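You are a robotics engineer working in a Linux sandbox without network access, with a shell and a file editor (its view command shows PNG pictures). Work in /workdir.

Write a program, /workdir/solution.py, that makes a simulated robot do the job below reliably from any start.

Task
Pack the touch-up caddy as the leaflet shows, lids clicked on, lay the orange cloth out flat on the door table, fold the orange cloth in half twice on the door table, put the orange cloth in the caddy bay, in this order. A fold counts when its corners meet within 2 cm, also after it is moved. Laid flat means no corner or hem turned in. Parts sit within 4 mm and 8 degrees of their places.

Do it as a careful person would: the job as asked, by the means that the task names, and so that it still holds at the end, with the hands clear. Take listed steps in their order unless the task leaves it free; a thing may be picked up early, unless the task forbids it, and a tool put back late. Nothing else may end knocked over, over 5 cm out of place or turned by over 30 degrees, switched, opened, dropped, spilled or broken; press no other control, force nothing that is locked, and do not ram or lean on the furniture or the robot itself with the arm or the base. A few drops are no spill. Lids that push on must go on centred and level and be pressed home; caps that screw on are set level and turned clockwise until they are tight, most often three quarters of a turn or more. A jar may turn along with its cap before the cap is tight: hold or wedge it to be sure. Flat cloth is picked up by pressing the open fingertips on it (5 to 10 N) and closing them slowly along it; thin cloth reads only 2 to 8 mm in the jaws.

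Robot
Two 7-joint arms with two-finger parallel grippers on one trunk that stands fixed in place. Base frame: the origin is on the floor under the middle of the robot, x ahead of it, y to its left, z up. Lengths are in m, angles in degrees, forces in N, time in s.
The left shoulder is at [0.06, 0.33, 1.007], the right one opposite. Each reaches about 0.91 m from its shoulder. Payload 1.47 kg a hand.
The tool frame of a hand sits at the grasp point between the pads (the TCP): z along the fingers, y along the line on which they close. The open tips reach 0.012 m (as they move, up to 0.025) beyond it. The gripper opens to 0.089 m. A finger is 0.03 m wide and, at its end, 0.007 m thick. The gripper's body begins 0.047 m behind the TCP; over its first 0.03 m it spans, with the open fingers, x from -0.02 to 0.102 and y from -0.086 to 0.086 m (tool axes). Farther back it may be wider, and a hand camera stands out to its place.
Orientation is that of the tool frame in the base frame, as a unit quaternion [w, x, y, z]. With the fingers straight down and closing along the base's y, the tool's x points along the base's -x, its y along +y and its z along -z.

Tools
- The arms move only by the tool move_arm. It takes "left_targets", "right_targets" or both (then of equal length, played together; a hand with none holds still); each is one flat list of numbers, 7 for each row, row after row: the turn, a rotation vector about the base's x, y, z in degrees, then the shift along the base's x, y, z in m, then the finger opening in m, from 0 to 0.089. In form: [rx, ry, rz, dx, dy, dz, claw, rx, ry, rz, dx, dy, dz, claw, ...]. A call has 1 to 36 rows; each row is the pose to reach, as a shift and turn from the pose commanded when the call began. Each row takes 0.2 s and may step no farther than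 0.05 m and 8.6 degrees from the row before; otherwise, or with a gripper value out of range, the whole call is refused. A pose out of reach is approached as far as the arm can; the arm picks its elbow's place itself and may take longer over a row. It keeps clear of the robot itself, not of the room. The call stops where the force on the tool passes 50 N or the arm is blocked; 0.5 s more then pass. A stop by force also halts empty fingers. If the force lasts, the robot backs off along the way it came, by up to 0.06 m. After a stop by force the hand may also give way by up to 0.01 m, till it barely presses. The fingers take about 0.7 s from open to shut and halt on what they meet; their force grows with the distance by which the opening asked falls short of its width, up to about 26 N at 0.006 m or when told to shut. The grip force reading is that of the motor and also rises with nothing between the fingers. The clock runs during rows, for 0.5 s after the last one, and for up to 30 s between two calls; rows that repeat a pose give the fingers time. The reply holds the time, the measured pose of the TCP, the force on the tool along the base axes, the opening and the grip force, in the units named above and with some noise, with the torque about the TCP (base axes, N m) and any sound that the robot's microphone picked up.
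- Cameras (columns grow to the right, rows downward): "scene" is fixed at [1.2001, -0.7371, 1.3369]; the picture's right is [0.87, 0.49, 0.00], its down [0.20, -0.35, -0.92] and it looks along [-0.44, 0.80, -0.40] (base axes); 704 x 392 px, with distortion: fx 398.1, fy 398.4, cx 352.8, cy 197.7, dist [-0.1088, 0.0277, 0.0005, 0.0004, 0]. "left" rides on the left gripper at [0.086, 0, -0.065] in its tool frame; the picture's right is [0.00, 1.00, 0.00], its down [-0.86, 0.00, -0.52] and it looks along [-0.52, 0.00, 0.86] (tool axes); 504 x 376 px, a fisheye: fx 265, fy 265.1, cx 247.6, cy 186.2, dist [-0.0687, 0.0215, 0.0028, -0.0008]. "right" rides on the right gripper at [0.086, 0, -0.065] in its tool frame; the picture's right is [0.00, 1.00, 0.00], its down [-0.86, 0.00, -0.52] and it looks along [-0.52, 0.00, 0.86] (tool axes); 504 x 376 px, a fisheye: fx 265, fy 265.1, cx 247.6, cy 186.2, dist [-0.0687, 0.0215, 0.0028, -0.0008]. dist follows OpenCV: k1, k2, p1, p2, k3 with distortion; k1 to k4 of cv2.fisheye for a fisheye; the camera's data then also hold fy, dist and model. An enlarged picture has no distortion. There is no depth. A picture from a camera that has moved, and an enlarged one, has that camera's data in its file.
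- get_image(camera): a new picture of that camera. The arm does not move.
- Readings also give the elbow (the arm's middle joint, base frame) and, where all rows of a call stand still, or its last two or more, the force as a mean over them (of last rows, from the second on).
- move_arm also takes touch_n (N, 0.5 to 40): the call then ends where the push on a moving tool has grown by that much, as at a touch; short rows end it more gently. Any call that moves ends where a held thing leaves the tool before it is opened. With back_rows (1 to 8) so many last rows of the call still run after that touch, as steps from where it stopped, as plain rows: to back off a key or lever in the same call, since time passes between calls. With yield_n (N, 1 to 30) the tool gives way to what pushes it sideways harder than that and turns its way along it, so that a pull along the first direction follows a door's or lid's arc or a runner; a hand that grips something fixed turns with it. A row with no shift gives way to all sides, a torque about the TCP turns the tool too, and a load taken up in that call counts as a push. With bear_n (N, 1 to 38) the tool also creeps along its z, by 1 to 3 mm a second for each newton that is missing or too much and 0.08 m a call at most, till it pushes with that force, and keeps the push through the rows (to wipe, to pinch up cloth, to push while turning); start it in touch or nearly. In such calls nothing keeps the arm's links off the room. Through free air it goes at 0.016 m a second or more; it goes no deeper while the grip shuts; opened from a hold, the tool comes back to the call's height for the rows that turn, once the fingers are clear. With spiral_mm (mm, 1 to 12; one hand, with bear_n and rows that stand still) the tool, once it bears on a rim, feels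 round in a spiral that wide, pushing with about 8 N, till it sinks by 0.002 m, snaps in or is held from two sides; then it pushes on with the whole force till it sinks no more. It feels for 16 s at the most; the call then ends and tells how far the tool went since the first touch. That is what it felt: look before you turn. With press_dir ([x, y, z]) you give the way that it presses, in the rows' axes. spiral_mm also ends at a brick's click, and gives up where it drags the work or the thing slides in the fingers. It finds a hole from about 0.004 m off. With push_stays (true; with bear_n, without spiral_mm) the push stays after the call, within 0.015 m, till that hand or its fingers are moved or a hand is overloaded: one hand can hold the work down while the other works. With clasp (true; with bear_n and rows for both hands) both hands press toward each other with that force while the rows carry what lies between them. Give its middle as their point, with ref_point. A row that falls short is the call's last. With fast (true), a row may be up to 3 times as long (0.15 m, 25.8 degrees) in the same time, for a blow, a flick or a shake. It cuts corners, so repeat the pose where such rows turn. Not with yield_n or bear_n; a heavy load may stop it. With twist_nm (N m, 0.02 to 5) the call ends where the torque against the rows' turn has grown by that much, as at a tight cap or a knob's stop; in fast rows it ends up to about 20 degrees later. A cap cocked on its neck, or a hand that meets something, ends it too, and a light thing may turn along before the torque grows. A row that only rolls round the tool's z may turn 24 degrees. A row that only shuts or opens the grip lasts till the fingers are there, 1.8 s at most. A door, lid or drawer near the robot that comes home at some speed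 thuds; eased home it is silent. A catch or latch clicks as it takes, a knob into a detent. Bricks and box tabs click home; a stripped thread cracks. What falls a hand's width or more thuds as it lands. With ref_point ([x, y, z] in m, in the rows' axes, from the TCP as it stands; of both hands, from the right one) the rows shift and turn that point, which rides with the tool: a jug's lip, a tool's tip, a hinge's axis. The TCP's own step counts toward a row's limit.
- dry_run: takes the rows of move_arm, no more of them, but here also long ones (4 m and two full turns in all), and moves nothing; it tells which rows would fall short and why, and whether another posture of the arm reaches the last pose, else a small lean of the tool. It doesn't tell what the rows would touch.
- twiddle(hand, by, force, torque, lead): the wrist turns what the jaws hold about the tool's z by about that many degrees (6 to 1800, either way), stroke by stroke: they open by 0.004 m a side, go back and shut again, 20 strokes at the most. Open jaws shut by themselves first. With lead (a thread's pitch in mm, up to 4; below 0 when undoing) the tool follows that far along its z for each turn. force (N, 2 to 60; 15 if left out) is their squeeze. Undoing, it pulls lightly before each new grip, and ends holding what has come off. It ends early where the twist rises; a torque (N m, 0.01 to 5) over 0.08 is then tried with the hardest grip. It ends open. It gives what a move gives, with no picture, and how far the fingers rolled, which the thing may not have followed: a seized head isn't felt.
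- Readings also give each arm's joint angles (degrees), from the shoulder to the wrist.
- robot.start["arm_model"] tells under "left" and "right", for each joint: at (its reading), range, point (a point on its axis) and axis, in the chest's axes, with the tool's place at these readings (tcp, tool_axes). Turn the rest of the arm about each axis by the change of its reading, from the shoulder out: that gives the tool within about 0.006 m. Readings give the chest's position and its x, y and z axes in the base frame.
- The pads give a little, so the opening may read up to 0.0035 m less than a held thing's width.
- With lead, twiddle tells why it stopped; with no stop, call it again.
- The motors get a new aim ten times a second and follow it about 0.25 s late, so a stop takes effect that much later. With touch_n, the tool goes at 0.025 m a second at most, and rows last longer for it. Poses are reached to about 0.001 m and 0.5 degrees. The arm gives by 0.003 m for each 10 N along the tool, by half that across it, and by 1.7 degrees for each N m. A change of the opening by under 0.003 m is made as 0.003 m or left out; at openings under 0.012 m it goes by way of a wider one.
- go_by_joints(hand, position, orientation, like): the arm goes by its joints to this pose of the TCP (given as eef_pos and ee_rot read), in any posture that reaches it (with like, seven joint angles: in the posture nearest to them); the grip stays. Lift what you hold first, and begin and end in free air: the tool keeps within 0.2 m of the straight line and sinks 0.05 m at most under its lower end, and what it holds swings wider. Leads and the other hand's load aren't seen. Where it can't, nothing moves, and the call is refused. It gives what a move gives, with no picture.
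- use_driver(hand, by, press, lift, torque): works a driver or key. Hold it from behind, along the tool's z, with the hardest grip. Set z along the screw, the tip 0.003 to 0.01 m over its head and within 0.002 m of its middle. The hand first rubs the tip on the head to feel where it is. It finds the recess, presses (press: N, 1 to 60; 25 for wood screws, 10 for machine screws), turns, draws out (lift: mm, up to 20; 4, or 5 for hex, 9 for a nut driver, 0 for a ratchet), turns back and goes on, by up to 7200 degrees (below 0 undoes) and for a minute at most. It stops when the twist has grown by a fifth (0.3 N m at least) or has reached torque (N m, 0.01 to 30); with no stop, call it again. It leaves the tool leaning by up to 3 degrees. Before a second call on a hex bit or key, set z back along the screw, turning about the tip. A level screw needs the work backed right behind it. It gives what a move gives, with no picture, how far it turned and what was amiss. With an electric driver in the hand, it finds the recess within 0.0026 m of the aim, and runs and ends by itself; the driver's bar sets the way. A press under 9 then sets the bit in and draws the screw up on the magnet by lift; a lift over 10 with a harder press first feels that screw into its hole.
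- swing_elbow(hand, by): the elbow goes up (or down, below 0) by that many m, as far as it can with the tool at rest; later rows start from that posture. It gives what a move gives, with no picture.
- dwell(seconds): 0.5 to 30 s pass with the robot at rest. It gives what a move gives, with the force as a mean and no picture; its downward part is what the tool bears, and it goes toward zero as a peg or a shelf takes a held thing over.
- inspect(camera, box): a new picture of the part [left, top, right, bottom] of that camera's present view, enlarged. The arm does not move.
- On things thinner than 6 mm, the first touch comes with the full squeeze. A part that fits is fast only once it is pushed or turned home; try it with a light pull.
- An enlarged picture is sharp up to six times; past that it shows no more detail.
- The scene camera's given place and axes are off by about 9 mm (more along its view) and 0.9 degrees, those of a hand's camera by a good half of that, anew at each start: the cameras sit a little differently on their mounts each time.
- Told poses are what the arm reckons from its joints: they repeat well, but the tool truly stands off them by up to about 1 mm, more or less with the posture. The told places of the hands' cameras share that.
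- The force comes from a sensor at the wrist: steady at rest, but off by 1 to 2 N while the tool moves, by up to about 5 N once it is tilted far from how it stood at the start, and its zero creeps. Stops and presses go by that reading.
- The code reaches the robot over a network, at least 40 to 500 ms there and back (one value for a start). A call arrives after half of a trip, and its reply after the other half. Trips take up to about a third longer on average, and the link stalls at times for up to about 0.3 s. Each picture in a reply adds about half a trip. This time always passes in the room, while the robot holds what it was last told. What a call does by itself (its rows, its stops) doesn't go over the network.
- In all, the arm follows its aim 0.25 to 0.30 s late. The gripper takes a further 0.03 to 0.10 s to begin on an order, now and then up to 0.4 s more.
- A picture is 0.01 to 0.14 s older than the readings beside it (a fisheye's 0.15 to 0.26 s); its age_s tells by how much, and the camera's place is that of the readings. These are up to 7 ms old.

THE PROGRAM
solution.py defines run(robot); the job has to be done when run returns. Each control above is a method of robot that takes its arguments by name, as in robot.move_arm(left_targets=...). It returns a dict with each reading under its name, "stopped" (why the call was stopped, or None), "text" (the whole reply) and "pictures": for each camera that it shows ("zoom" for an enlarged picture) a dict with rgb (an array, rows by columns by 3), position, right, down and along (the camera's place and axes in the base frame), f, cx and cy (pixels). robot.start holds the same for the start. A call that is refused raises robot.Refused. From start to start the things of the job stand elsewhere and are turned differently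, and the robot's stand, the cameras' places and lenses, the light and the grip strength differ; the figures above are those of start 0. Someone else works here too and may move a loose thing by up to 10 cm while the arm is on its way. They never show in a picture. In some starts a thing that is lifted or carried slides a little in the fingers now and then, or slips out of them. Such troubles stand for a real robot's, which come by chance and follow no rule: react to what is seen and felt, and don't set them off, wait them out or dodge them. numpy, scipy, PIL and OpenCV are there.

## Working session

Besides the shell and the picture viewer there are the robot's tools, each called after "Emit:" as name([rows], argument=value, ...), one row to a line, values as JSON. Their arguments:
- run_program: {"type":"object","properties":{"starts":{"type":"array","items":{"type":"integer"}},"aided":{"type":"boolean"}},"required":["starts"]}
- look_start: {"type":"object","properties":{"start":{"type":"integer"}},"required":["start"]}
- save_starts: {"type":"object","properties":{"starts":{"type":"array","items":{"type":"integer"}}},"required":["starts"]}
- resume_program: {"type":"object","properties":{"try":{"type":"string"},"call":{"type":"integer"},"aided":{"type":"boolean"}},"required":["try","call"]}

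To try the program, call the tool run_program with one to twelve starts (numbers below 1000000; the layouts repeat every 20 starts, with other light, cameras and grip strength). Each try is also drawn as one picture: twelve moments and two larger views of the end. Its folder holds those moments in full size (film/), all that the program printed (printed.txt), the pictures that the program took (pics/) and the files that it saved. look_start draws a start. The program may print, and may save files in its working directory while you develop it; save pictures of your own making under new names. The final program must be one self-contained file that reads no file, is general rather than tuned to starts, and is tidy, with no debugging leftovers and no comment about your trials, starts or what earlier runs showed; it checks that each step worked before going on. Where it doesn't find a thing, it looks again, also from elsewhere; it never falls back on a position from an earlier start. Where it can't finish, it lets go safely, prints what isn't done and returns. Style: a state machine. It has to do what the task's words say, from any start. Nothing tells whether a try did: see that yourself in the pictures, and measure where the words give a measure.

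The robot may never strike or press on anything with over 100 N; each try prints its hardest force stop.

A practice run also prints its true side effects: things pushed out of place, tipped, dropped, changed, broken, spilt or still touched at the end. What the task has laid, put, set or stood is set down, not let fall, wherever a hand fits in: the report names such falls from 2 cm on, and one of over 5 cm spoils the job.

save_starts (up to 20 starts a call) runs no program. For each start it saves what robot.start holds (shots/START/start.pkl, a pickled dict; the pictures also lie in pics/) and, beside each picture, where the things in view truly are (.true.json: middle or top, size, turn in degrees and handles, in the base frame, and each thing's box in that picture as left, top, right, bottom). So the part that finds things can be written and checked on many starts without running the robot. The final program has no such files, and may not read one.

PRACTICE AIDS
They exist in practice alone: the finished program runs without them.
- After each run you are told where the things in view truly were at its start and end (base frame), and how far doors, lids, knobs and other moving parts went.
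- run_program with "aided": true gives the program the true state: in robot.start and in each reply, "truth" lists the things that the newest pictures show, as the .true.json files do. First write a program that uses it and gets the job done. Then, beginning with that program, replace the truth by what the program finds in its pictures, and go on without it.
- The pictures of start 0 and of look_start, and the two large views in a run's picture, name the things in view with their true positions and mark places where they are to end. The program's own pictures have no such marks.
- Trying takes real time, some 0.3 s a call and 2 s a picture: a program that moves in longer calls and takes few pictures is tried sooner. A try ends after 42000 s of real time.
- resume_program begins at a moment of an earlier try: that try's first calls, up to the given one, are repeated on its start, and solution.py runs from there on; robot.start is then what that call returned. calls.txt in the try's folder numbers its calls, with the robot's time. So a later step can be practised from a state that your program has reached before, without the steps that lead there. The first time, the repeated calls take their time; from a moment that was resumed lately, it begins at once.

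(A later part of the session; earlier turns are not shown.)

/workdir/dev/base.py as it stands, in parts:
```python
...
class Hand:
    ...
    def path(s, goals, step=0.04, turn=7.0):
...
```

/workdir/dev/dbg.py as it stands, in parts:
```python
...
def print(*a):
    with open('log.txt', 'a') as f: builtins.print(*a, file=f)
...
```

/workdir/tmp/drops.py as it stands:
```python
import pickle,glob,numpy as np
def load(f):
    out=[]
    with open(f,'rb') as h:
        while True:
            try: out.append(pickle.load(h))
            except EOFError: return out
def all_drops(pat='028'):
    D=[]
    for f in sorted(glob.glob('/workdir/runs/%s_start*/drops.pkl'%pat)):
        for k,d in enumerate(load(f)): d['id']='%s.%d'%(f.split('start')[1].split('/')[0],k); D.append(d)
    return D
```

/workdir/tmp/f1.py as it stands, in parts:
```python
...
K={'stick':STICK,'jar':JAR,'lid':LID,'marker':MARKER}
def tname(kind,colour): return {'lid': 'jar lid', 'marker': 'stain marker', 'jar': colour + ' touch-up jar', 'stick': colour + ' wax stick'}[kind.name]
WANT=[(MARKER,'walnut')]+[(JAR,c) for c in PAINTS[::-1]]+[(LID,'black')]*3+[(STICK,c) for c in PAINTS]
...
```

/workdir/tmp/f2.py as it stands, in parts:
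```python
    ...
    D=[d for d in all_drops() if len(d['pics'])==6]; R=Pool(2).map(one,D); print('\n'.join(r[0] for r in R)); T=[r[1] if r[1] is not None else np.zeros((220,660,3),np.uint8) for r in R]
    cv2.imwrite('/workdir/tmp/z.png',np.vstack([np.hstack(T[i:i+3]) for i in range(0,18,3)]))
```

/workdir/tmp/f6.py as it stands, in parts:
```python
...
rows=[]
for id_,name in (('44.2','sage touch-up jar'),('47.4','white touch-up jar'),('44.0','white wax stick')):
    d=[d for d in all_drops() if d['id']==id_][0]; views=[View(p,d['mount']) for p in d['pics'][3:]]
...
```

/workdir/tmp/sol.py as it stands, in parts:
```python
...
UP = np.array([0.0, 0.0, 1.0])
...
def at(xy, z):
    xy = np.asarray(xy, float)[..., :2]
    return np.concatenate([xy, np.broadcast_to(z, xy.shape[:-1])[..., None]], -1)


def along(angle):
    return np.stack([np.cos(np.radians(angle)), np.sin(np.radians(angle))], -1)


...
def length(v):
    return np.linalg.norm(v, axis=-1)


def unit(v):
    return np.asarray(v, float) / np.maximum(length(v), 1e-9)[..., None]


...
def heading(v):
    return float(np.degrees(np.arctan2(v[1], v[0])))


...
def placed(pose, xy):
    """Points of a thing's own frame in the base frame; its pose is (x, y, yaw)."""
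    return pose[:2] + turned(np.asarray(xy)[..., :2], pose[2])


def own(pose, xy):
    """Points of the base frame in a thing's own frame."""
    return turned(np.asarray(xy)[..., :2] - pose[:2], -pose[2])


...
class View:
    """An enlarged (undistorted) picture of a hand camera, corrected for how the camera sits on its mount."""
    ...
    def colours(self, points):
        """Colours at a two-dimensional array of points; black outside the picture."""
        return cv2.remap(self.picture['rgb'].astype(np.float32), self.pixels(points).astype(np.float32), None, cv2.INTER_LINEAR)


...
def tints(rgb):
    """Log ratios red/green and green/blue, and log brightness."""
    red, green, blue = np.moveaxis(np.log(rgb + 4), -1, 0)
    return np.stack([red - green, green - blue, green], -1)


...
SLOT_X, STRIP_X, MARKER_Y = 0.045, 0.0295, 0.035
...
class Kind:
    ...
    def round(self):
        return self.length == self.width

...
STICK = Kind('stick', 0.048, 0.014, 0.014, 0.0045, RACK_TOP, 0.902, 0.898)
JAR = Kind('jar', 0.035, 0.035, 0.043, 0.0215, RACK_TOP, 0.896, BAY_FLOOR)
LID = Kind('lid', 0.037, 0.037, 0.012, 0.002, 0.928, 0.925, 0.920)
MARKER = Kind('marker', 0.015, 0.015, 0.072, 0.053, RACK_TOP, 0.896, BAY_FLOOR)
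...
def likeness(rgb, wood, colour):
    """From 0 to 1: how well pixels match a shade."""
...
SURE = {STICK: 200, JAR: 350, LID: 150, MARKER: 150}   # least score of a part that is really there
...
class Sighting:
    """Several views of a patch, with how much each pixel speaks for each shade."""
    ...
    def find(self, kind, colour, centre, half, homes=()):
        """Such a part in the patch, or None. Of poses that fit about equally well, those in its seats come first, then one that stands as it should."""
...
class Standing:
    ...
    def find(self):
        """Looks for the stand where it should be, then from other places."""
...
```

```bash
cd /workdir && for s in 102 103 104 105 107 108 109 111; do echo "##### $s"; grep -v '^   rack\|^rack\|^> \|^drops\|   peck\|    find\|^UNDONE\|^PACK\|held False\|^   at \|loose \[' runs/032_start$s/log.txt | cut -c1-175; done
```

```text
##### 102
== stick white 32.9
   DROP at row 7 of 10
loose 9 doubt [('stick', 'white', array([  0.669,   0.571, -12.   ]))]
   EXAMINED stick white [0.673 0.57  0.911] [0.142 0.99  0.   ] loose ([0.673, 0.57, 0.911], 83.0, 0)
== stick white 56.9
   seated [-0.281 -0.001] 0.22998896497438182
== stick walnut 77.6
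   DROP at row 9 of 15
loose 8 doubt [('stick', 'walnut', array([0.65 , 0.652, 0.   ]))]
   EXAMINED stick walnut [0.653 0.662 0.911] [0.009 1.    0.   ] loose ([0.653, 0.664, 0.911], 90.0, 0)
== stick walnut 106.3
   seated [ 0.432 -0.355] -0.7372598055223989
== stick sage 120.4
   nudge [-0.008 -0.013  0.   ] [ 0.277 -0.162 -0.783] [0.1 0.1 0.6]
loose 7 doubt [('stick', 'sage', array([ 0.595,  0.708, 72.   ]))]
   EXAMINED stick sage [0.595 0.707 0.892] [ 0.944 -0.33   0.   ] loose ([0.595, 0.708, 0.892], 160.0, 0)
== stick sage 143.8
   DROP at row 8 of 16
  elbow left [-11.6, -4.1, -28.0, 91.2, 14.4, 73.2, -41.9]
  -> [-24.3, -3.6, -16.1, 90.8, 15.5, 73.6, -42.5]
loose 7 doubt [('stick', 'sage', array([  0.604,   0.627, -54.   ]))]
   EXAMINED stick sage [0.603 0.627 0.892] [0.829 0.559 0.   ] loose ([0.603, 0.628, 0.892], -147.0, 0)
== stick sage 170.2
   seated [ 0.119 -0.239] -0.053812648345029857
##### 103
== marker walnut 33.6
   DROP at row 6 of 13
loose 9 doubt [('marker', 'walnut', array([0.56 , 0.691, 0.   ]))]
   EXAMINED marker walnut [0.56  0.692 0.921] [0. 0. 1.] loose ([0.561, 0.692, 0.921], 103.0, 0)
== marker walnut 58.6
   seated [0.503 0.354] 0.11510231742133215
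== stick white 79.5
   DROP at row 8 of 10
loose 8 doubt [('stick', 'white', None)]
   EXAMINED stick white [0.68  0.615 0.911] [0.196 0.981 0.   ] loose ([0.68, 0.615, 0.911], 80.0, 0)
== stick white 109.3
   seated [-0.145 -0.   ] 0.15528010365359535
== stick sage 160.8
   nudge [-0.    -0.015  0.   ] [0.107 0.185 0.617] [-0.7 -0.2  0.9]
loose 7 doubt [('stick', 'sage', array([0.59 , 0.733, 0.   ]))]
   EXAMINED stick sage [0.591 0.734 0.892] [0.009 1.    0.   ] loose ([0.59, 0.734, 0.892], 90.0, 0)
##### 104
== stick white 32.8
   DROP at row 8 of 10
loose 9 doubt [('stick', 'white', None)]
== stick sage 59.1
   DROP at row 10 of 13
loose 8 doubt [('stick', 'white', None), ('stick', 'sage', array([ 0.678,  0.707, 12.   ]))]
== stick walnut 102.8
   DROP at row 6 of 15
loose 7 doubt [('stick', 'white', None), ('stick', 'sage', array([0.681, 0.707, 6.   ])), ('stick', 'walnut', array([0.598, 0.676, 0.   ]))]
   EXAMINED stick walnut [0.598 0.676 0.892] [-0.001  1.     0.   ] loose ([0.598, 0.676, 0.892], 90.0, 0)
== stick walnut 153.7
   seated [-0.196 -1.626] -0.3219335071622993
loose 7 doubt [('stick', 'white', None), ('stick', 'sage', None)]
loose 7 doubt [('stick', 'white', None), ('stick', 'sage', array([0.683, 0.703, 6.   ]))]
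##### 105
== marker walnut 34.7
   DROP at row 12 of 15
loose 9 doubt [('marker', 'walnut', array([0.609, 0.715, 0.   ]))]
   EXAMINED marker walnut [0.61  0.715 0.921] [0. 0. 1.] loose ([0.611, 0.715, 0.921], 97.0, 0)
== marker walnut 62.3
   seated [-0.29  0.14] 0.16680969506231236
== stick white 87.2
   DROP at row 3 of 10
loose 8 doubt [('stick', 'white', array([0.617, 0.665, 0.   ]))]
   EXAMINED stick white [0.617 0.663 0.892] [-0.044 -0.999  0.   ] loose ([0.616, 0.664, 0.892], 88.0, 0)
== stick white 112.5
   nudge [-0.015  0.026  0.   ] [-0.335  0.194  0.517] [-0.1 -0.1  0.1]
loose 8 doubt [('stick', 'white', array([0.601, 0.691, 0.   ]))]
   EXAMINED stick white [0.602 0.689 0.892] [-0.045 -0.999  0.   ] loose ([0.601, 0.69, 0.892], 88.0, 0)
== stick white 139.6
   seated [-0.438 -0.338] 0.03907107538130106
== stick sage 157.0
   nudge [-0.007  0.013  0.   ] [0.081 0.412 1.124] [-0.1 -0.2  0. ]
loose 7 doubt [('stick', 'sage', array([  0.64 ,   0.819, -90.   ]))]
   EXAMINED stick sage [0.64  0.819 0.887] [-0.998 -0.063  0.   ] loose ([0.641, 0.819, 0.887], 5.0, 0)
== stick sage 185.1
   DROP at row 12 of 14
loose 7 doubt [('stick', 'sage', array([ 0.702,  0.683, 12.   ]))]
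   EXAMINED stick sage [0.705 0.684 0.911] [-0.179  0.984  0.   ] loose ([0.704, 0.684, 0.911], -80.0, 0)
##### 107
== stick white 32.4
   DROP at row 8 of 10
loose 9 doubt [('stick', 'white', None)]
== stick sage 57.0
   DROP at row 11 of 13
loose 8 doubt [('stick', 'white', None), ('stick', 'sage', array([0.659, 0.679, 0.   ]))]
   EXAMINED stick sage [0.662 0.679 0.911] [-0.011 -1.     0.   ] loose ([0.663, 0.68, 0.911], 90.0, 0)
== stick sage 93.1
   PUT DOWN 0.048
   set down (array([0.587, 0.696, 0.913]), array([ 0., 12.]), array([ 0.139, -0.066, -0.665])) True
loose 8 doubt [('stick', 'white', array([ 0.361,  0.531, 78.   ])), ('stick', 'sage', array([0.588, 0.697, 0.   ]))]
   EXAMINED stick sage [0.589 0.696 0.892] [0.009 1.    0.   ] loose ([0.59, 0.696, 0.892], 90.0, 0)
##### 108
== stick white 35.7
   DROP at row 9 of 10
loose 9 doubt [('stick', 'white', array([ 0.689,  0.609, -6.   ]))]
   EXAMINED stick white [0.689 0.609 0.911] [-0.072 -0.997  0.   ] loose ([0.69, 0.611, 0.911], 87.0, 0)
== stick white 69.1
   seated [-0.117  0.416] 0.25709338764491463
== stick sage 85.8
   DROP at row 5 of 10
  elbow left [-19.1, 3.8, -28.5, 82.7, 20.3, 77.0, -48.9]
  -> [-55.7, 3.5, 10.2, 82.8, 17.3, 76.3, -47.0]
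loose 8 doubt [('stick', 'sage', array([ 0.664,  0.708, -6.   ]))]
   EXAMINED stick sage [0.666 0.708 0.911] [0.097 0.995 0.   ] loose ([0.666, 0.709, 0.911], -96.0, 0)
== stick sage 118.8
   seated [ 0.066 -1.078] 0.07906034227937653
== stick walnut 136.3
   DROP at row 14 of 15
loose 7 doubt [('stick', 'walnut', array([0.695, 0.744, 0.   ]))]
   EXAMINED stick walnut [0.696 0.744 0.911] [-0.078 -0.997  0.   ] loose ([0.696, 0.745, 0.911], 86.0, 0)
== stick walnut 170.6
   PUT DOWN 0.0484
   set down (array([0.586, 0.725, 0.917]), array([ 0., 24.]), array([ 1.292,  0.096, -1.117])) True
loose 7 doubt [('stick', 'walnut', array([ 0.598,  0.724, -6.   ]))]
   EXAMINED stick walnut [0.598 0.724 0.892] [-0.05  -0.999  0.   ] loose ([0.599, 0.725, 0.892], 87.0, 0)
##### 109
== marker walnut 31.0
   DROP at row 12 of 15
loose 9 doubt [('marker', 'walnut', array([0.603, 0.614, 0.   ]))]
   EXAMINED marker walnut [0.604 0.616 0.921] [0. 0. 1.] loose ([0.605, 0.616, 0.921], 97.0, 0)
== marker walnut 56.0
   seated [0.625 0.033] 0.09363419826432562
== stick white 71.5
   DROP at row 7 of 10
loose 8 doubt [('stick', 'white', array([  0.658,   0.517, -12.   ]))]
   EXAMINED stick white [0.662 0.516 0.905] [-0.026  0.764  0.644] stray ([0.661, 0.516, 0.904], 90.0, 33)
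== STRAY stick white 96.9 [-88.019  -6.   ] 0.014 0.02600000000000001 22.126675253220753
   set down (array([0.587, 0.573, 0.921]), array([120.   ,  22.127]), array([ 0.387,  0.181, -2.262])) True
  elbow left [9.1, -12.9, -38.5, 98.0, 4.8, 70.3, -31.1]
  -> [-24.7, -9.7, -10.0, 97.6, 13.2, 71.4, -36.9]
loose 8 doubt [('stick', 'white', array([ 0.581,  0.584, 30.   ]))]
   EXAMINED stick white [0.581 0.584 0.892] [-0.503  0.864  0.   ] loose ([0.581, 0.584, 0.892], -60.0, 0)
== stick white 133.7
   seated [-0.604  0.379] -0.3136237937572872
== stick sage 157.6
   DROP at row 7 of 14
loose 7 doubt [('stick', 'sage', array([0.602, 0.582, 0.   ]))]
   EXAMINED stick sage [0.603 0.582 0.892] [-0.022 -1.     0.   ] loose ([0.602, 0.583, 0.892], 89.0, 0)
== stick sage 186.0
   seated [0.368 0.067] 0.1509666649669299
##### 111
== marker walnut 32.3
   DROP at row 7 of 15
loose 9 doubt [('marker', 'walnut', array([0.568, 0.571, 0.   ]))]
   EXAMINED marker walnut [0.568 0.57  0.921] [0. 0. 1.] loose ([0.569, 0.57, 0.921], 98.0, 0)
== marker walnut 56.6
   seated [-0.455  0.226] 0.007259618531648471
== stick white 74.4
   DROP at row 6 of 10
loose 8 doubt [('stick', 'white', array([0.657, 0.537, 0.   ]))]
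   EXAMINED stick white [0.659 0.538 0.911] [0.013 1.    0.   ] loose ([0.659, 0.537, 0.911], 90.0, 0)
== stick white 100.1
   seated [-0.528 -0.509] 0.1608842217710702
== stick walnut 124.0
   DROP at row 13 of 18
loose 7 doubt [('stick', 'walnut', array([0.617, 0.651, 0.   ]))]
   EXAMINED stick walnut [0.618 0.653 0.892] [0.032 0.999 0.   ] loose ([0.618, 0.652, 0.892], 88.0, 90)
== stick sage 154.3
   DROP at row 13 of 17
  elbow left [16.8, -14.4, -44.6, 97.8, 1.7, 70.7, -28.9]
  -> [-25.6, -9.7, -9.5, 97.7, 13.2, 71.8, -36.9]
loose 7 doubt [('stick', 'sage', array([  0.693,   0.633, -30.   ]))]
   EXAMINED stick sage [0.696 0.634 0.911] [0.511 0.86  0.   ] loose ([0.696, 0.633, 0.911], -121.0, 0)
== stick sage 187.6
   seated [-0.63   0.234] 0.18879557823134974
```

```bash
cd /workdir && for s in 106; do echo "##### $s"; grep '    find\|^loose' runs/032_start$s/log.txt | cut -c1-175 | sed 's/array//g' | head -24; done; cat tmp/f3.py; ls -la runs/032_start106/views.pkl
```

```text
##### 106
loose [('l', 'bl', [0.529, 0.748]), ('l', 'bl', [0.529, 0.612]), ('l', 'bl', [0.529, 0.68]), ('j', 'wh', [0.473, 0.746]), ('j', 'sa', [0.471, 0.612]), ('j', 'wa', [0.471, 0.68
loose 9 doubt [('jar', 'sage', ([0.501, 0.59 , 0.   ]))]
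    find jar sage (0, ([0.34 , 0.789, 0.938]), 76) (0, ([0.339, 0.793, 0.902]), 0) (-1082, ([0.655, 0.681, 0.906]), 0)
    find jar sage (77, ([0.504, 0.593, 0.908]), 15) (105, ([0.5  , 0.59 , 0.906]), 0) (0, ([0.655, 0.681, 0.906]), 0)
loose 7 doubt [('lid', 'black', ([0.547, 0.654, 0.   ])), ('jar', 'sage', ([0.501, 0.59 , 0.   ])), ('jar', 'walnut', None)]
    find lid black (659, ([0.547, 0.655, 0.904]), 60) (642, ([0.547, 0.654, 0.891]), 0) (-1237, ([0.655, 0.75 , 0.928]), 0) (-1213, ([0.655, 0.68 , 0.928])
    find lid black (748, ([0.548, 0.654, 0.893]), 14) (744, ([0.548, 0.654, 0.891]), 0) (-17, ([0.655, 0.75 , 0.928]), 0) (-189, ([0.655, 0.68 , 0.928]), 0
    find jar sage (0, ([0.331, 0.789, 0.941]), 95) (0, ([0.328, 0.792, 0.902]), 0) (-1096, ([0.655, 0.68 , 0.906]), 0)
    find jar sage (-25, ([0.51 , 0.597, 0.911]), 36) (110, ([0.5  , 0.591, 0.906]), 0) (0, ([0.655, 0.68 , 0.906]), 0)
    find jar walnut (671, ([0.492, 0.699, 0.913]), 91) (163, ([0.491, 0.703, 0.906]), 0) (-961, ([0.655, 0.75 , 0.906]), 0)
    find jar walnut (510, ([0.49 , 0.699, 0.901]), 91) (15, ([0.491, 0.702, 0.906]), 0) (0, ([0.655, 0.75 , 0.906]), 0)
loose 8 doubt [('jar', 'sage', ([0.501, 0.59 , 0.   ])), ('jar', 'walnut', ([0.467, 0.674, 0.   ]))]
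    find jar sage (0, ([0.341, 0.789, 0.93 ]), 87) (0, ([0.339, 0.792, 0.902]), 0) (-1096, ([0.655, 0.681, 0.906]), 0)
    find jar sage (39, ([0.505, 0.594, 0.909]), 17) (101, ([0.5  , 0.59 , 0.906]), 0) (0, ([0.655, 0.681, 0.906]), 0)
    find jar walnut (16, ([0.379, 0.776, 0.921]), 147) (0, ([0.377, 0.787, 0.902]), 0) (-956, ([0.655, 0.751, 0.906]), 0)
    find jar walnut (-107, ([0.469, 0.677, 0.907]), 8) (-60, ([0.467, 0.675, 0.906]), 0) (0, ([0.655, 0.751, 0.906]), 0)
loose 5 doubt [('lid', 'black', ([0.535, 0.598, 0.   ])), ('lid', 'black', ([0.563, 0.622, 0.   ])), ('jar', 'white', ([0.537, 0.658, 0.   ])), ('jar', 'sage', 
    find lid black (866, ([0.543, 0.617, 0.963]), 75) (717, ([0.538, 0.6  , 0.891]), 0) (-1237, ([0.655, 0.751, 0.928]), 0) (-1209, ([0.655, 0.681, 0.928])
    find lid black (768, ([0.536, 0.599, 0.899]), 35) (719, ([0.538, 0.599, 0.891]), 0) (0, ([0.655, 0.751, 0.928]), 0) (0, ([0.655, 0.681, 0.928]), 0) (-1
    find lid black (0, ([0.343, 0.784, 0.939]), 41) (0, ([0.341, 0.791, 0.886]), 0) (-1237, ([0.655, 0.751, 0.928]), 0) (-1209, ([0.655, 0.681, 0.928]), 0)
    find lid black (678, ([0.563, 0.62 , 0.893]), 11) (671, ([0.562, 0.621, 0.891]), 0) (0, ([0.655, 0.751, 0.928]), 0) (-561, ([0.655, 0.681, 0.928]), 0) 
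    find jar white (560, ([0.54 , 0.652, 0.914]), 12) (513, ([0.545, 0.651, 0.906]), 0) (-1065, ([0.655, 0.611, 0.906]), 0)
    find jar white (19, ([0.548, 0.64 , 0.907]), 8) (-16, ([0.544, 0.641, 0.906]), 0) (-271, ([0.655, 0.611, 0.906]), 0)
    find jar white (30, ([0.549, 0.641, 0.902]), 94) (35, ([0.544, 0.64 , 0.906]), 0) (-433, ([0.655, 0.611, 0.906]), 0)
import sys,time; sys.path.insert(0,'/workdir/tmp')
from drops import *
from sol import *
import sol
from f2 import kc, truth_known
from multiprocessing import Pool
sol.dbg=lambda *a:None
def one(d):
    t0=time.time(); kind,c=kc(d['t']); ctr=np.array(d['t']['centre']); known=truth_known(d); arm=Arm('left'); rack=d['rack']
    views=[View(p,d['mount']) for p in d['pics'][3:]]
    b=Sighting(views,d['wood'],rack,known).find(kind,c,ctr+(.004,-.005,0),.03)
    if b is None: return d['id']+' NONE'
    out='%s %s %s sc %d tilt %d/%d err %.1f own %s'%(d['id'],kind.name,c,b.score,d['t']['tilt'],b.slant,length(b.middle-ctr)*1e3,(own(rack,ctr)*1e3).round())
    cloud=np.vstack([caddy_cloud(rack)]+[p.cloud() for p in known]); t0=time.time()
    h=plan_hold(arm,b,rack,cloud,np.random.default_rng(0))
    if not h: return out+' NO HOLD %.1fs nudge %s'%(time.time()-t0, bool(plan_nudge(arm,b.as_part(),b.as_part().pose,cloud)))
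    arm.p,arm.R=h.p,h.R; b.axis=h.axis; load=(b.cloud()-h.p)@h.R; rel=Relief(rack,cloud); t1=time.time()
    e=plan_set_down(arm,rel,rack,load,h.span+.012,h.last_tilt)
    out+=' | hold %s->%d open %d tip %s %.1fs'%(angles(h.R).round(),h.last_tilt,h.opening*1e3,((h.p+tip_length(h.span)*h.R[:,2]-b.middle)*1e3).round(),t1-t0)
    if not e: return out+' NO SPOT'
    r=plan_carry(rel,np.vstack([load,hand_points(h.span)]),(h.p,h.R),e,(h.p+e[0])[:2]/2,.012)
    ax=e[1]@h.R.T@h.axis
    return out+' | spot %s yaw %d rise %d maxh %d n %d %.1fs'%((own(rack,e[0]+e[1]@load.mean(0))*1e3).round(),angles(e[1])[0],np.degrees(np.arcsin(np.clip(ax[2],-1,1))),1e3*max((p+load@R.T)[:,2].min()-.885 for p,R in r),len(r),time.time()-t1)
if __name__=='__main__':
    D=[d for d in all_drops() if len(d['pics'])==6]; print('\n'.join(Pool(2).map(one,D)))
-rw-r--r-- 1 agent agent 44153269 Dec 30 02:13 runs/032_start106/views.pkl
```

```bash
cd /workdir && cat > tmp/vw.py <<'E'
import sys,glob,pickle,time; sys.path.insert(0,'/workdir/tmp')
from sol import *
import sol
sol.dbg=lambda *a:None
KINDS={k.name:k for k in (STICK,JAR,LID,MARKER)}
class K:
    def __init__(s,k,c,cl): s.kind,s.colour,s.cl=KINDS[k],c,cl
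    def cloud(s): return s.cl
def name_of(k,c): return {'lid':'jar lid','marker':'stain marker','jar':c+' touch-up jar','stick':c+' wax stick'}[k]
def load(run='032'):
    out=[]
    for f in sorted(glob.glob('/workdir/runs/%s_*/views.pkl'%run)):
        fh=open(f,'rb'); i=0
        while True:
            try: d=pickle.load(fh)
            except EOFError: break
            d['id']='%s/%d'%(f.split('start')[1][:3],i); i+=1
            ts=[t for t in d['things'] or [] if t['name']==name_of(d['kind'],d['colour'])]
            d['t']=min(ts,key=lambda t:length(np.array(t['centre'][:2])-d['xy'][:2]),default=None)
            d['there']=d['t'] is not None and abs(np.array(d['t']['centre'][:2])-d['xy'][:2]).max()<.03
            out.append(d)
    return out
def views(d): return [View(p,d['mount']) for p in d['pics']]
def known(d): return [K(*k) for k in d['known']]
def homes(d):
    k=KINDS[d['kind']]; r=d['rack']; cols={'white':[-.07],'sage':[0],'walnut':[.07],'black':[-.07,0,.07]}[d['colour']]
    sp=[(0,MARKER_Y)] if k is MARKER else [(SLOT_X*(k is STICK),y) for y in cols]
    return [np.r_[at(placed(r,s),k.home+k.height/2+.002*(k is LID)),UP if k.round else at(along(r[2]+90),0)] for s in sp]
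def sheet(ds,w=330,f='/workdir/tmp/z.png'):
    rows=[]
    for d in ds:
        ims=[cv2.resize(p['rgb'][...,::-1],(w,int(w*.8)),interpolation=cv2.INTER_AREA) for p in d['pics']]; r=np.ascontiguousarray(np.hstack(ims)); cv2.putText(r,d['id'],(3,14),0,.5,(255,0,0)); rows.append(r)
    if len(rows)%2: rows.append(rows[-1]*0)
    cv2.imwrite(f,np.vstack([np.hstack(rows[i:i+2]) for i in range(0,len(rows),2)]))
E
cat > tmp/v1.py <<'E'
from vw import *
from multiprocessing import Pool
D=load(sys.argv[1] if len(sys.argv)>1 else '032')
def one(i):
    d=D[i]; k=KINDS[d['kind']]; S=Sighting(views(d),d['wood'],d['rack'],known(d)); sure=dict(SURE)
    for q in SURE: SURE[q]=-1e9
    b=S.find(k,d['colour'],d['xy'],.03,homes(d)); SURE.update(sure); t=d['t']
    if b is None: return (d['there'],'%s %s %s there=%s NONE'%(d['id'],d['kind'],d['colour'],d['there']))
    if not d['there']: return (b.score>SURE[k]*.6,'%s %s %s absent score %d'%(d['id'],d['kind'],d['colour'],b.score))
    err=length(b.middle-t['centre'])*1e3; tt=t['tilt'] if k.round or t['tilt']<80 else 0
    return (err>3.5 or b.score<SURE[k]*1.3 or abs(b.slant-tt)>10,'%s %s %s score %d err %.1f slant %d/%d own %s z %.3f'%(d['id'],d['kind'],d['colour'],b.score,err,b.slant,t['tilt'],(own(d['rack'],t['centre'])*1e3).round(),t['centre'][2]))
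if __name__=='__main__':
    R=Pool(2).map(one,range(len(D))); print(len(R)); print('\n'.join(r[1] for r in R if r[0]))
E
cd tmp && time python v1.py
```

```text
93
100/1 jar sage score 374 err 0.8 slant 0/0 own [-46. 175.] z 0.902
100/2 lid black score 801 err 10.3 slant 0/37 own [-73. -16.] z 0.901
100/3 stick white score 183 err 1.0 slant 0/0 own [-65.  -1.] z 0.892
100/4 stick white score 180 err 1.0 slant 0/0 own [-65.  -1.] z 0.892
100/6 lid black score 776 err 9.2 slant 0/35 own [-74. -15.] z 0.900
100/7 stick white score 200 err 0.7 slant 0/0 own [-65.  -0.] z 0.892
101/2 jar sage score 424 err 0.6 slant 0/0 own [-168.  175.] z 0.902
101/7 jar walnut score 26 err 0.8 slant 4/0 own [-190.   55.] z 0.906
103/1 stick white score 206 err 0.4 slant 0/0 own [ 25. -66.] z 0.911
104/0 stick white score 114 err 1.0 slant 0/0 own [ 26. -67.] z 0.911
104/1 stick white score 98 err 2.8 slant 7/0 own [ 26. -66.] z 0.911
104/2 stick sage score 191 err 1.0 slant 0/0 own [28. 17.] z 0.911
104/3 stick sage score 187 err 1.6 slant 3/0 own [28. 17.] z 0.911
104/4 stick white score 138 err 0.2 slant 0/0 own [ 25. -66.] z 0.911
104/5 stick sage score 158 err 1.5 slant 0/0 own [27. 17.] z 0.911
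104/6 stick sage score 164 err 1.0 slant 0/0 own [27. 17.] z 0.911
104/8 stick white score 102 err 0.7 slant 0/0 own [ 26. -67.] z 0.911
104/9 stick sage score 88 err 1.7 slant 0/0 own [29. 10.] z 0.911
104/11 stick white score 195 err 0.6 slant 0/0 own [ 24. -67.] z 0.911
104/12 stick sage score 54 err 1.4 slant 0/0 own [27. 10.] z 0.911
104/13 stick sage score 81 err 1.2 slant 0/0 own [27. 10.] z 0.911
106/0 jar sage score 104 err 0.7 slant 0/0 own [-155.  -91.] z 0.906
106/3 jar sage score 0 err 179.5 slant 0/0 own [-155.  -90.] z 0.906
106/6 jar sage score 100 err 0.6 slant 0/0 own [-156.  -91.] z 0.906
106/8 jar walnut score 0 err 203.1 slant 0/0 own [-188.   -6.] z 0.906
106/10 lid black score 719 err 3.8 slant 0/0 own [-120.  -84.] z 0.891
106/12 jar white score 18 err 15.6 slant 8/25 own [-116.  -29.] z 0.911
106/13 jar white score 35 err 13.5 slant 0/25 own [-116.  -29.] z 0.911
106/15 jar sage score 0 err 179.9 slant 0/0 own [-155.  -91.] z 0.906
106/17 jar walnut score 0 err 202.9 slant 0/0 own [-188.   -6.] z 0.906
107/0 stick white score 134 err 0.5 slant 0/0 own [ 32. -68.] z 0.911
107/1 stick white score 153 err 1.4 slant 0/0 own [ 32. -68.] z 0.911
107/4 stick white score 99 err 0.9 slant 0/0 own [ 31. -70.] z 0.911
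110/4 jar sage score 450 err 1.6 slant 0/0 own [-155.  178.] z 0.902
110/5 jar walnut score -80 err 2.4 slant 9/12 own [-36.  70.] z 0.924
110/10 jar walnut score -103 err 2.7 slant 13/12 own [-36.  70.] z 0.924
real	1m19.925s
user	2m4.121s
sys	0m7.084s
```

```bash
cd /workdir/tmp && python -c "
from vw import *
D={d['id']:d for d in load()}
sheet([D[k] for k in '101/7 106/0 106/12 110/5 100/2 100/3 104/0 104/9'.split()],w=300)"
```

```text
(no output)
```

View /workdir/tmp/z.png

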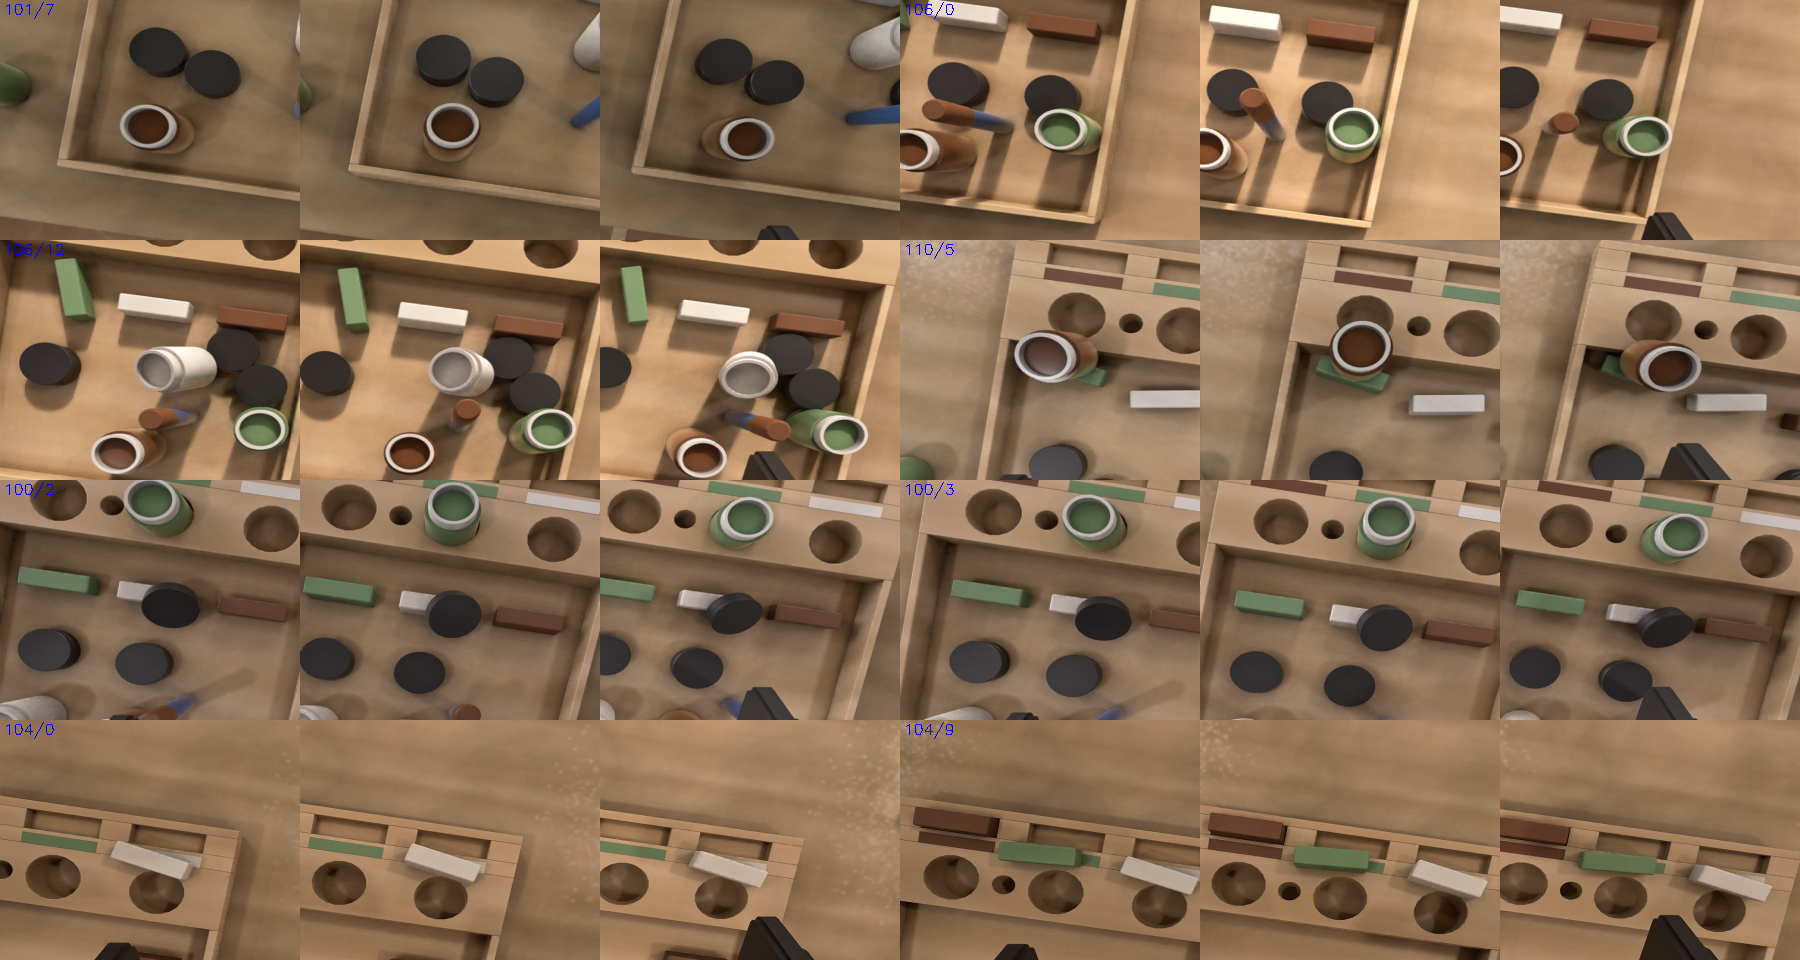

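```bash
cd /workdir/tmp && cat > v2.py <<'E'
from vw import *
from collections import defaultdict
D=load(); A=defaultdict(list)
for d in D:
    for v in views(d):
        for t in d['things'] or []:
            n=t['name']
            if 'jar' not in n and 'stick' not in n and 'marker' not in n or t.get('tilt',0)>2: continue
            c=np.array(t['centre']); ang=along(np.arange(0,360,15)); toward=unit(v.position[:2]-c[:2]); front=along(heading(toward)+np.arange(-50,51,10))
            ring=lambda r,z,a=ang: at(c[:2]+r*a,c[2]+z)
            if 'touch-up jar' in n:
                F={'in':ring(.005,.0215),'in9':ring(.0095,.0215),'ring':ring(.0145,.0215)}
                if length(v.position[:2]-c[:2])>.06: F.update(side=np.vstack([ring(.0175,z,front) for z in (-.0,.008)]),low=ring(.0175,-.012,front) if c[0]<.62 else None)
            elif 'lid' in n: F={'top':ring(.011,.006)}
            elif 'stick' in n: F={'top':at(c[:2]+np.outer(np.linspace(-.018,.018,9),along(t['yaw'])),c[2]+.007)}
            else: F={'top':ring(.003,.036)}
            for f,p in F.items():
                if p is None: continue
                col=v.colours(p[None])[0]
                if col.max(1).min()>0: A[n,f].append(np.median(tints(col)-d['wood'],0))
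for k in sorted(A):
    a=np.array(A[k]); col=k[0].split()[0]; col={'jar':'black','stain':'walnut'}.get(col,col); col='white' if k[1]=='ring' else col
    rgb=np.exp(np.stack([a[:,0]+a[:,2],a[:,2],a[:,2]-a[:,1]],1))-4
    print('%-22s %-5s n%4d'%(*k,len(a)),*[np.percentile(a[:,i],(5,50,95)).round(2) for i in range(3)],'like',np.percentile(likeness(rgb,0,col),(10,30,50)).round(2))
E
python v2.py
```

```text
jar lid                top   n 277 [-0.15 -0.13 -0.11] [-0.25 -0.23 -0.21] [-1.08 -0.8  -0.44] like [1. 1. 1.]
sage touch-up jar      in    n  56 [-0.39 -0.38 -0.37] [0.08 0.09 0.12] [-0.17 -0.07  0.04] like [1. 1. 1.]
sage touch-up jar      in9   n  54 [-0.39 -0.37 -0.36] [0.07 0.1  0.14] [-0.7  -0.31 -0.09] like [0.14 0.38 0.97]
sage touch-up jar      low   n  41 [-0.22 -0.1   0.03] [0.07 0.12 0.23] [-0.78 -0.46  0.2 ] like [0.   0.   0.01]
sage touch-up jar      ring  n  52 [-0.18 -0.16 -0.15] [-0.23 -0.23 -0.19] [0.34 0.46 0.68] like [1. 1. 1.]
sage touch-up jar      side  n  53 [-0.27 -0.2  -0.07] [0.08 0.14 0.19] [-0.53 -0.26  0.11] like [0.01 0.01 0.04]
sage wax stick         top   n 166 [-0.38 -0.36 -0.08] [0.   0.04 0.06] [-0.27  0.15  0.33] like [0.88 1.   1.  ]
stain marker           top   n  91 [0.13 0.2  0.24] [-0.03  0.06  0.13] [-0.7  -0.54 -0.3 ] like [1. 1. 1.]
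walnut touch-up jar    in    n  35 [0.11 0.28 0.32] [-0.06  0.23  0.27] [-0.86 -0.77 -0.5 ] like [0.45 0.68 0.86]
walnut touch-up jar    in9   n  29 [0.1  0.29 0.37] [-0.07  0.22  0.3 ] [-1.47 -0.93 -0.72] like [0.03 0.16 0.4 ]
walnut touch-up jar    low   n  31 [0.05 0.08 0.21] [0.04 0.08 0.24] [-1.12 -0.35 -0.01] like [0.03 0.04 0.05]
walnut touch-up jar    ring  n  24 [-0.16 -0.16 -0.13] [-0.24 -0.23 -0.19] [0.24 0.38 0.65] like [1. 1. 1.]
walnut touch-up jar    side  n  28 [0.08 0.14 0.24] [0.07 0.13 0.23] [-0.92 -0.55 -0.18] like [0.12 0.21 0.38]
walnut wax stick       top   n 138 [0.12 0.18 0.22] [-0.05  0.02  0.07] [-0.57 -0.42 -0.26] like [0.98 1.   1.  ]
white touch-up jar     in    n  27 [-0.15 -0.14 -0.13] [-0.22 -0.2  -0.19] [0.26 0.37 0.48] like [1. 1. 1.]
white touch-up jar     in9   n  20 [-0.15 -0.14 -0.13] [-0.21 -0.2  -0.19] [-0.21  0.13  0.26] like [0.2  0.86 1.  ]
white touch-up jar     low   n  33 [-0.11 -0.06  0.  ] [-0.18 -0.12 -0.  ] [-0.21  0.06  0.38] like [0.01 0.03 0.14]
white touch-up jar     ring  n  18 [-0.16 -0.16 -0.15] [-0.24 -0.23 -0.2 ] [0.4  0.51 0.62] like [1. 1. 1.]
white touch-up jar     side  n  26 [-0.16 -0.1  -0.03] [-0.23 -0.17 -0.07] [-0.16  0.23  0.62] like [0.04 0.32 0.8 ]
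white wax stick        top   n 189 [-0.18 -0.15 -0.12] [-0.23 -0.22 -0.19] [-0.29  0.52  0.74] like [0.98 1.   1.  ]
```

```bash
cd /workdir && awk '{print $1,$2,$3,$4,$5,$6}' runs/032_start104/joints.txt | sed 's/[][]//g' | awk '$5<0.5' | head -12; grep -h 'find lid' runs/032_start100/log.txt | cut -c1-110 | sed 's/array//g'; grep -A6 'stick walnut 170' runs/032_start108/log.txt | cut -c1-200;  grep -A6 'stick sage 93' runs/032_start107/log.txt | cut -c1-200; grep -h 'peck [1-9]' runs/032_*/log.txt | cut -c1-100; tail -22 runs/032_start103/joints.txt | head -0; grep -B1 -A8 'stick white 109' runs/032_start103/log.txt | cut -c1-160
```

```text
2.6 get_ready ('l', array(0.392, 0.436, 1.25
32.8 check_rack ('l', array(0.63 , 0.672,
39.8 take_part ('l', array(0.59 , 0.68
41.3 take_part ('l', array(0.59 , 0.68
44.0 seat_part ('l', array(0.7 , 0.611,
45.2 seat_part ('l', array(0.7 , 0.611,
59.1 check_rack ('l', array(0.63 , 0.673,
107.9 take_part ('l', array(0.59 , 0.609,
109.5 take_part ('l', array(0.59 , 0.608,
110.5 take_part ('l', array(0.59 , 0.609,
112.8 seat_part ('l', array(0.62 , 0.691,
153.7 check_rack ('l', array(0.63 , 0.672,
    find lid black (207, ([0.409, 0.855, 0.933]), 67) (124, ([0.397, 0.873, 0.886]), 0) (-1219, arra
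    find lid black (848, ([0.582, 0.667, 0.9  ]), 43) (802, ([0.583, 0.668, 0.891]), 0) (-831, 
    find lid black (212, ([0.4  , 0.872, 0.901]), 49) (203, ([0.397, 0.88 , 0.886]), 0) (-1214, arra
    find lid black (853, ([0.582, 0.667, 0.9  ]), 42) (777, ([0.584, 0.667, 0.891]), 0) (-890, 
== stick walnut 170.6
   at [ 0.687  0.744 -0.139] room 0.0057 0 24 0.006 0 ([0.696, 0.745, 0.911], 86.0, 0)
   held False 0.0488 [-0.075  0.08   1.072] [0.6 0.  0.7]
   peck 0 [ 0.504 -0.364  0.006] 0.0488 ['row 3 (left hand): TOUCH']
   peck 16 [ 2.027 -0.26  -0.781] 0.0484 ['row 3 (left hand): TOUCH']
   PUT DOWN 0.0484
   set down (array([0.586, 0.725, 0.917]), array([ 0., 24.]), array([ 1.292,  0.096, -1.117])) True
== stick sage 93.1
   at [0.661 0.679 0.176] room 0.0154 0 12 0.003 0 ([0.663, 0.68, 0.911], 90.0, 0)
   held False 0.048 [ 0.021  0.456 -1.276] [-0.4  0.2  0.4]
   peck 0 [ 0.521 -0.097 -0.101] 0.048 ['row 3 (left hand): TOUCH']
   peck 16 [ 1.721 -0.855 -0.601] 0.048 ['row 3 (left hand): TOUCH']
   PUT DOWN 0.048
   set down (array([0.587, 0.696, 0.913]), array([ 0., 12.]), array([ 0.139, -0.066, -0.665])) True
   peck 3 [-1.086  0.451 -3.699] 0.0479 ['row 3 (left hand): TOUCH']
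   peck 1 [  1.383  -0.42  -18.792] 0.0149 []
   peck 15 [ 0.848 -1.529 -2.701] 0.048 []
   peck 3 [-0.854  0.168 -2.308] 0.0481 ['row 3 (left hand): TOUCH']
   peck 4 [ -0.969  -0.323 -17.988] 0.0147 []
   peck 16 [ 1.721 -0.855 -0.601] 0.048 ['row 3 (left hand): TOUCH']
   peck 16 [ 2.027 -0.26  -0.781] 0.0484 ['row 3 (left hand): TOUCH']
   peck 3 [-1.34   0.601 -3.396] 0.0479 []
   peck 4 [-0.967 -0.365 -3.4  ] 0.048 []
   peck 6 [-0.018 -0.866 -3.8  ] 0.0143 []
   rack [ 0.08   0.404 -0.015] 0.94
== stick white 109.3
   at [  0.68    0.615 -10.115] room 0.0098 0 6 0.003 -10 ([0.68, 0.615, 0.911], 80.0, 0)
   held False 0.048 [-0.178  0.144  0.109] [-0.1  0.7  2.4]
   peck 0 [ 0.048  0.024 -0.101] 0.048 ['row 3 (left hand): TOUCH']
   peck 15 [ 0.848 -1.529 -2.701] 0.048 []
   rack [ 0.294 -0.283 -0.033] 0.95
   seated [-0.145 -0.   ] 0.15528010365359535
== stick sage 160.8
   at [0.591 0.749 0.038] room 0.0006 0 12 0.003 0 ([0.59, 0.748, 0.892], 90.0, 0)
```

```bash
cd /workdir && python - <<'E'
import re
for l in open('runs/032_start104/joints.txt'):
    m=re.search(r"^([\d.]+) (\w+) \('l', array\(\[(.*?)\]\), \[(.*?)\]\)(.*)",l)
    if m:
        p=[float(v) for v in m[3].split(',')]
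        if p[1]<.55 or m[5].strip() and m[2]=='examine': print(m[1],m[2],p,m[4],m[5][:90])
E
grep -h '!move' runs/032_start104/log.txt | cut -c1-200; grep -h 'find' runs/032_start104/log.txt | sed 's/array//g' | cut -c1-120 | tail -12
```

```text
2.6 get_ready [0.392, 0.436, 1.25] -55, -16, 27, 83, 8, 111, 154  ('r', array([ 0.3  , -0.2  ,  1.249]), [40, -28, -7, 94, -3, 113, -147]) 
52.2 examine [0.634, 0.522, 1.032] -22, 6, 2, 110, 7, 36, -14  
80.2 examine [0.633, 0.523, 1.032] -30, 6, 10, 110, 6, 37, -14  
121.6 examine [0.634, 0.522, 1.031] -17, 6, -2, 110, 8, 37, -15  
183.9 examine [0.634, 0.523, 1.032] -15, 6, -5, 110, 8, 37, -15  
201.5 survey_parts [0.493, 0.541, 1.195] -20, -14, -10, 103, 11, 70, -32  
206.3 examine [0.418, 0.281, 1.031] -13, -47, 22, 152, 12, 46, 10  
208.3 examine [0.357, 0.36, 1.032] -14, -62, 7, 161, 8, 54, -2  
210.3 examine [0.417, 0.441, 1.032] -17, -42, -2, 152, 5, 42, -12  
213.9 examine [0.636, 0.522, 1.033] -15, 6, -4, 109, 8, 37, -15  
    find stick sage (164, ([0.683, 0.698, 0.912]), 4) (164, ([0.683, 0.697, 0.911]), 0) (-685, ([0.7  , 0.68 , 0.905]), 
    find stick walnut (511, ([0.593, 0.676, 0.929]), 44) (523, ([0.599, 0.676, 0.892]), 0) (-717, ([0.7  , 0.75 , 0.905]
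    find stick walnut (541, ([0.598, 0.676, 0.892]), 0) (539, ([0.598, 0.676, 0.892]), 0) (-13, ([0.7  , 0.75 , 0.905]),
    find stick white (0, ([0.339, 0.672, 0.894]), 2) (0, ([0.337, 0.671, 0.887]), 0) (-560, ([0.699, 0.611, 0.905]), 0)
    find stick white (107, ([0.68 , 0.614, 0.912]), 2) (103, ([0.681, 0.614, 0.911]), 0) (-709, ([0.699, 0.611, 0.905]),
    find stick sage (0, ([0.346, 0.674, 0.896]), 8) (0, ([0.343, 0.673, 0.887]), 0) (-500, ([0.699, 0.681, 0.905]), 0)
    find stick sage (89, ([0.683, 0.691, 0.912]), 1) (89, ([0.683, 0.693, 0.911]), 0) (-663, ([0.699, 0.681, 0.905]), 0)
    find stick white (1550, ([0.482, 0.368, 1.034]), 24) (-643, ([0.485, 0.351, 0.887]), 0) (-640, ([0.701, 0.611, 0.905
    find stick white (197, ([0.68 , 0.614, 0.911]), 1) (196, ([0.68 , 0.613, 0.911]), 0) (-739, ([0.701, 0.611, 0.905]),
    find stick sage (162, ([0.679, 0.685, 0.93 ]), 59) (148, ([0.686, 0.691, 0.911]), 0) (-509, ([0.701, 0.681, 0.905]),
    find stick sage (55, ([0.684, 0.691, 0.911]), 2) (54, ([0.684, 0.69 , 0.911]), 0) (-686, ([0.701, 0.681, 0.905]), 0)
    find stick sage (88, ([0.684, 0.691, 0.912]), 3) (82, ([0.684, 0.691, 0.911]), 0) (-719, ([0.701, 0.681, 0.905]), 0)
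```

```bash
cd /workdir && ls runs/032_start100/pics | head -8; python - <<'E'
import json,glob,cv2,numpy as np
ims=[]
for run in ('100','104','106'):
    fs=[f for f in sorted(glob.glob('runs/032_start%s/pics/*zoom*.json'%run)) if 'true' not in f]
    far=[f for f in fs if json.load(open(f))['position'][2]>1.25]
    print(run,len(fs),len(far))
    ims.append(cv2.resize(cv2.imread(far[-1].replace('.json','.png')),(600,500)))
cv2.imwrite('tmp/z.png',np.hstack(ims))
E
```

```text
000_left.json
000_left.png
000_right.json
000_right.png
000_scene.json
000_scene.png
006_zoom.json
006_zoom.png
100 48 6
104 65 7
106 75 6
```

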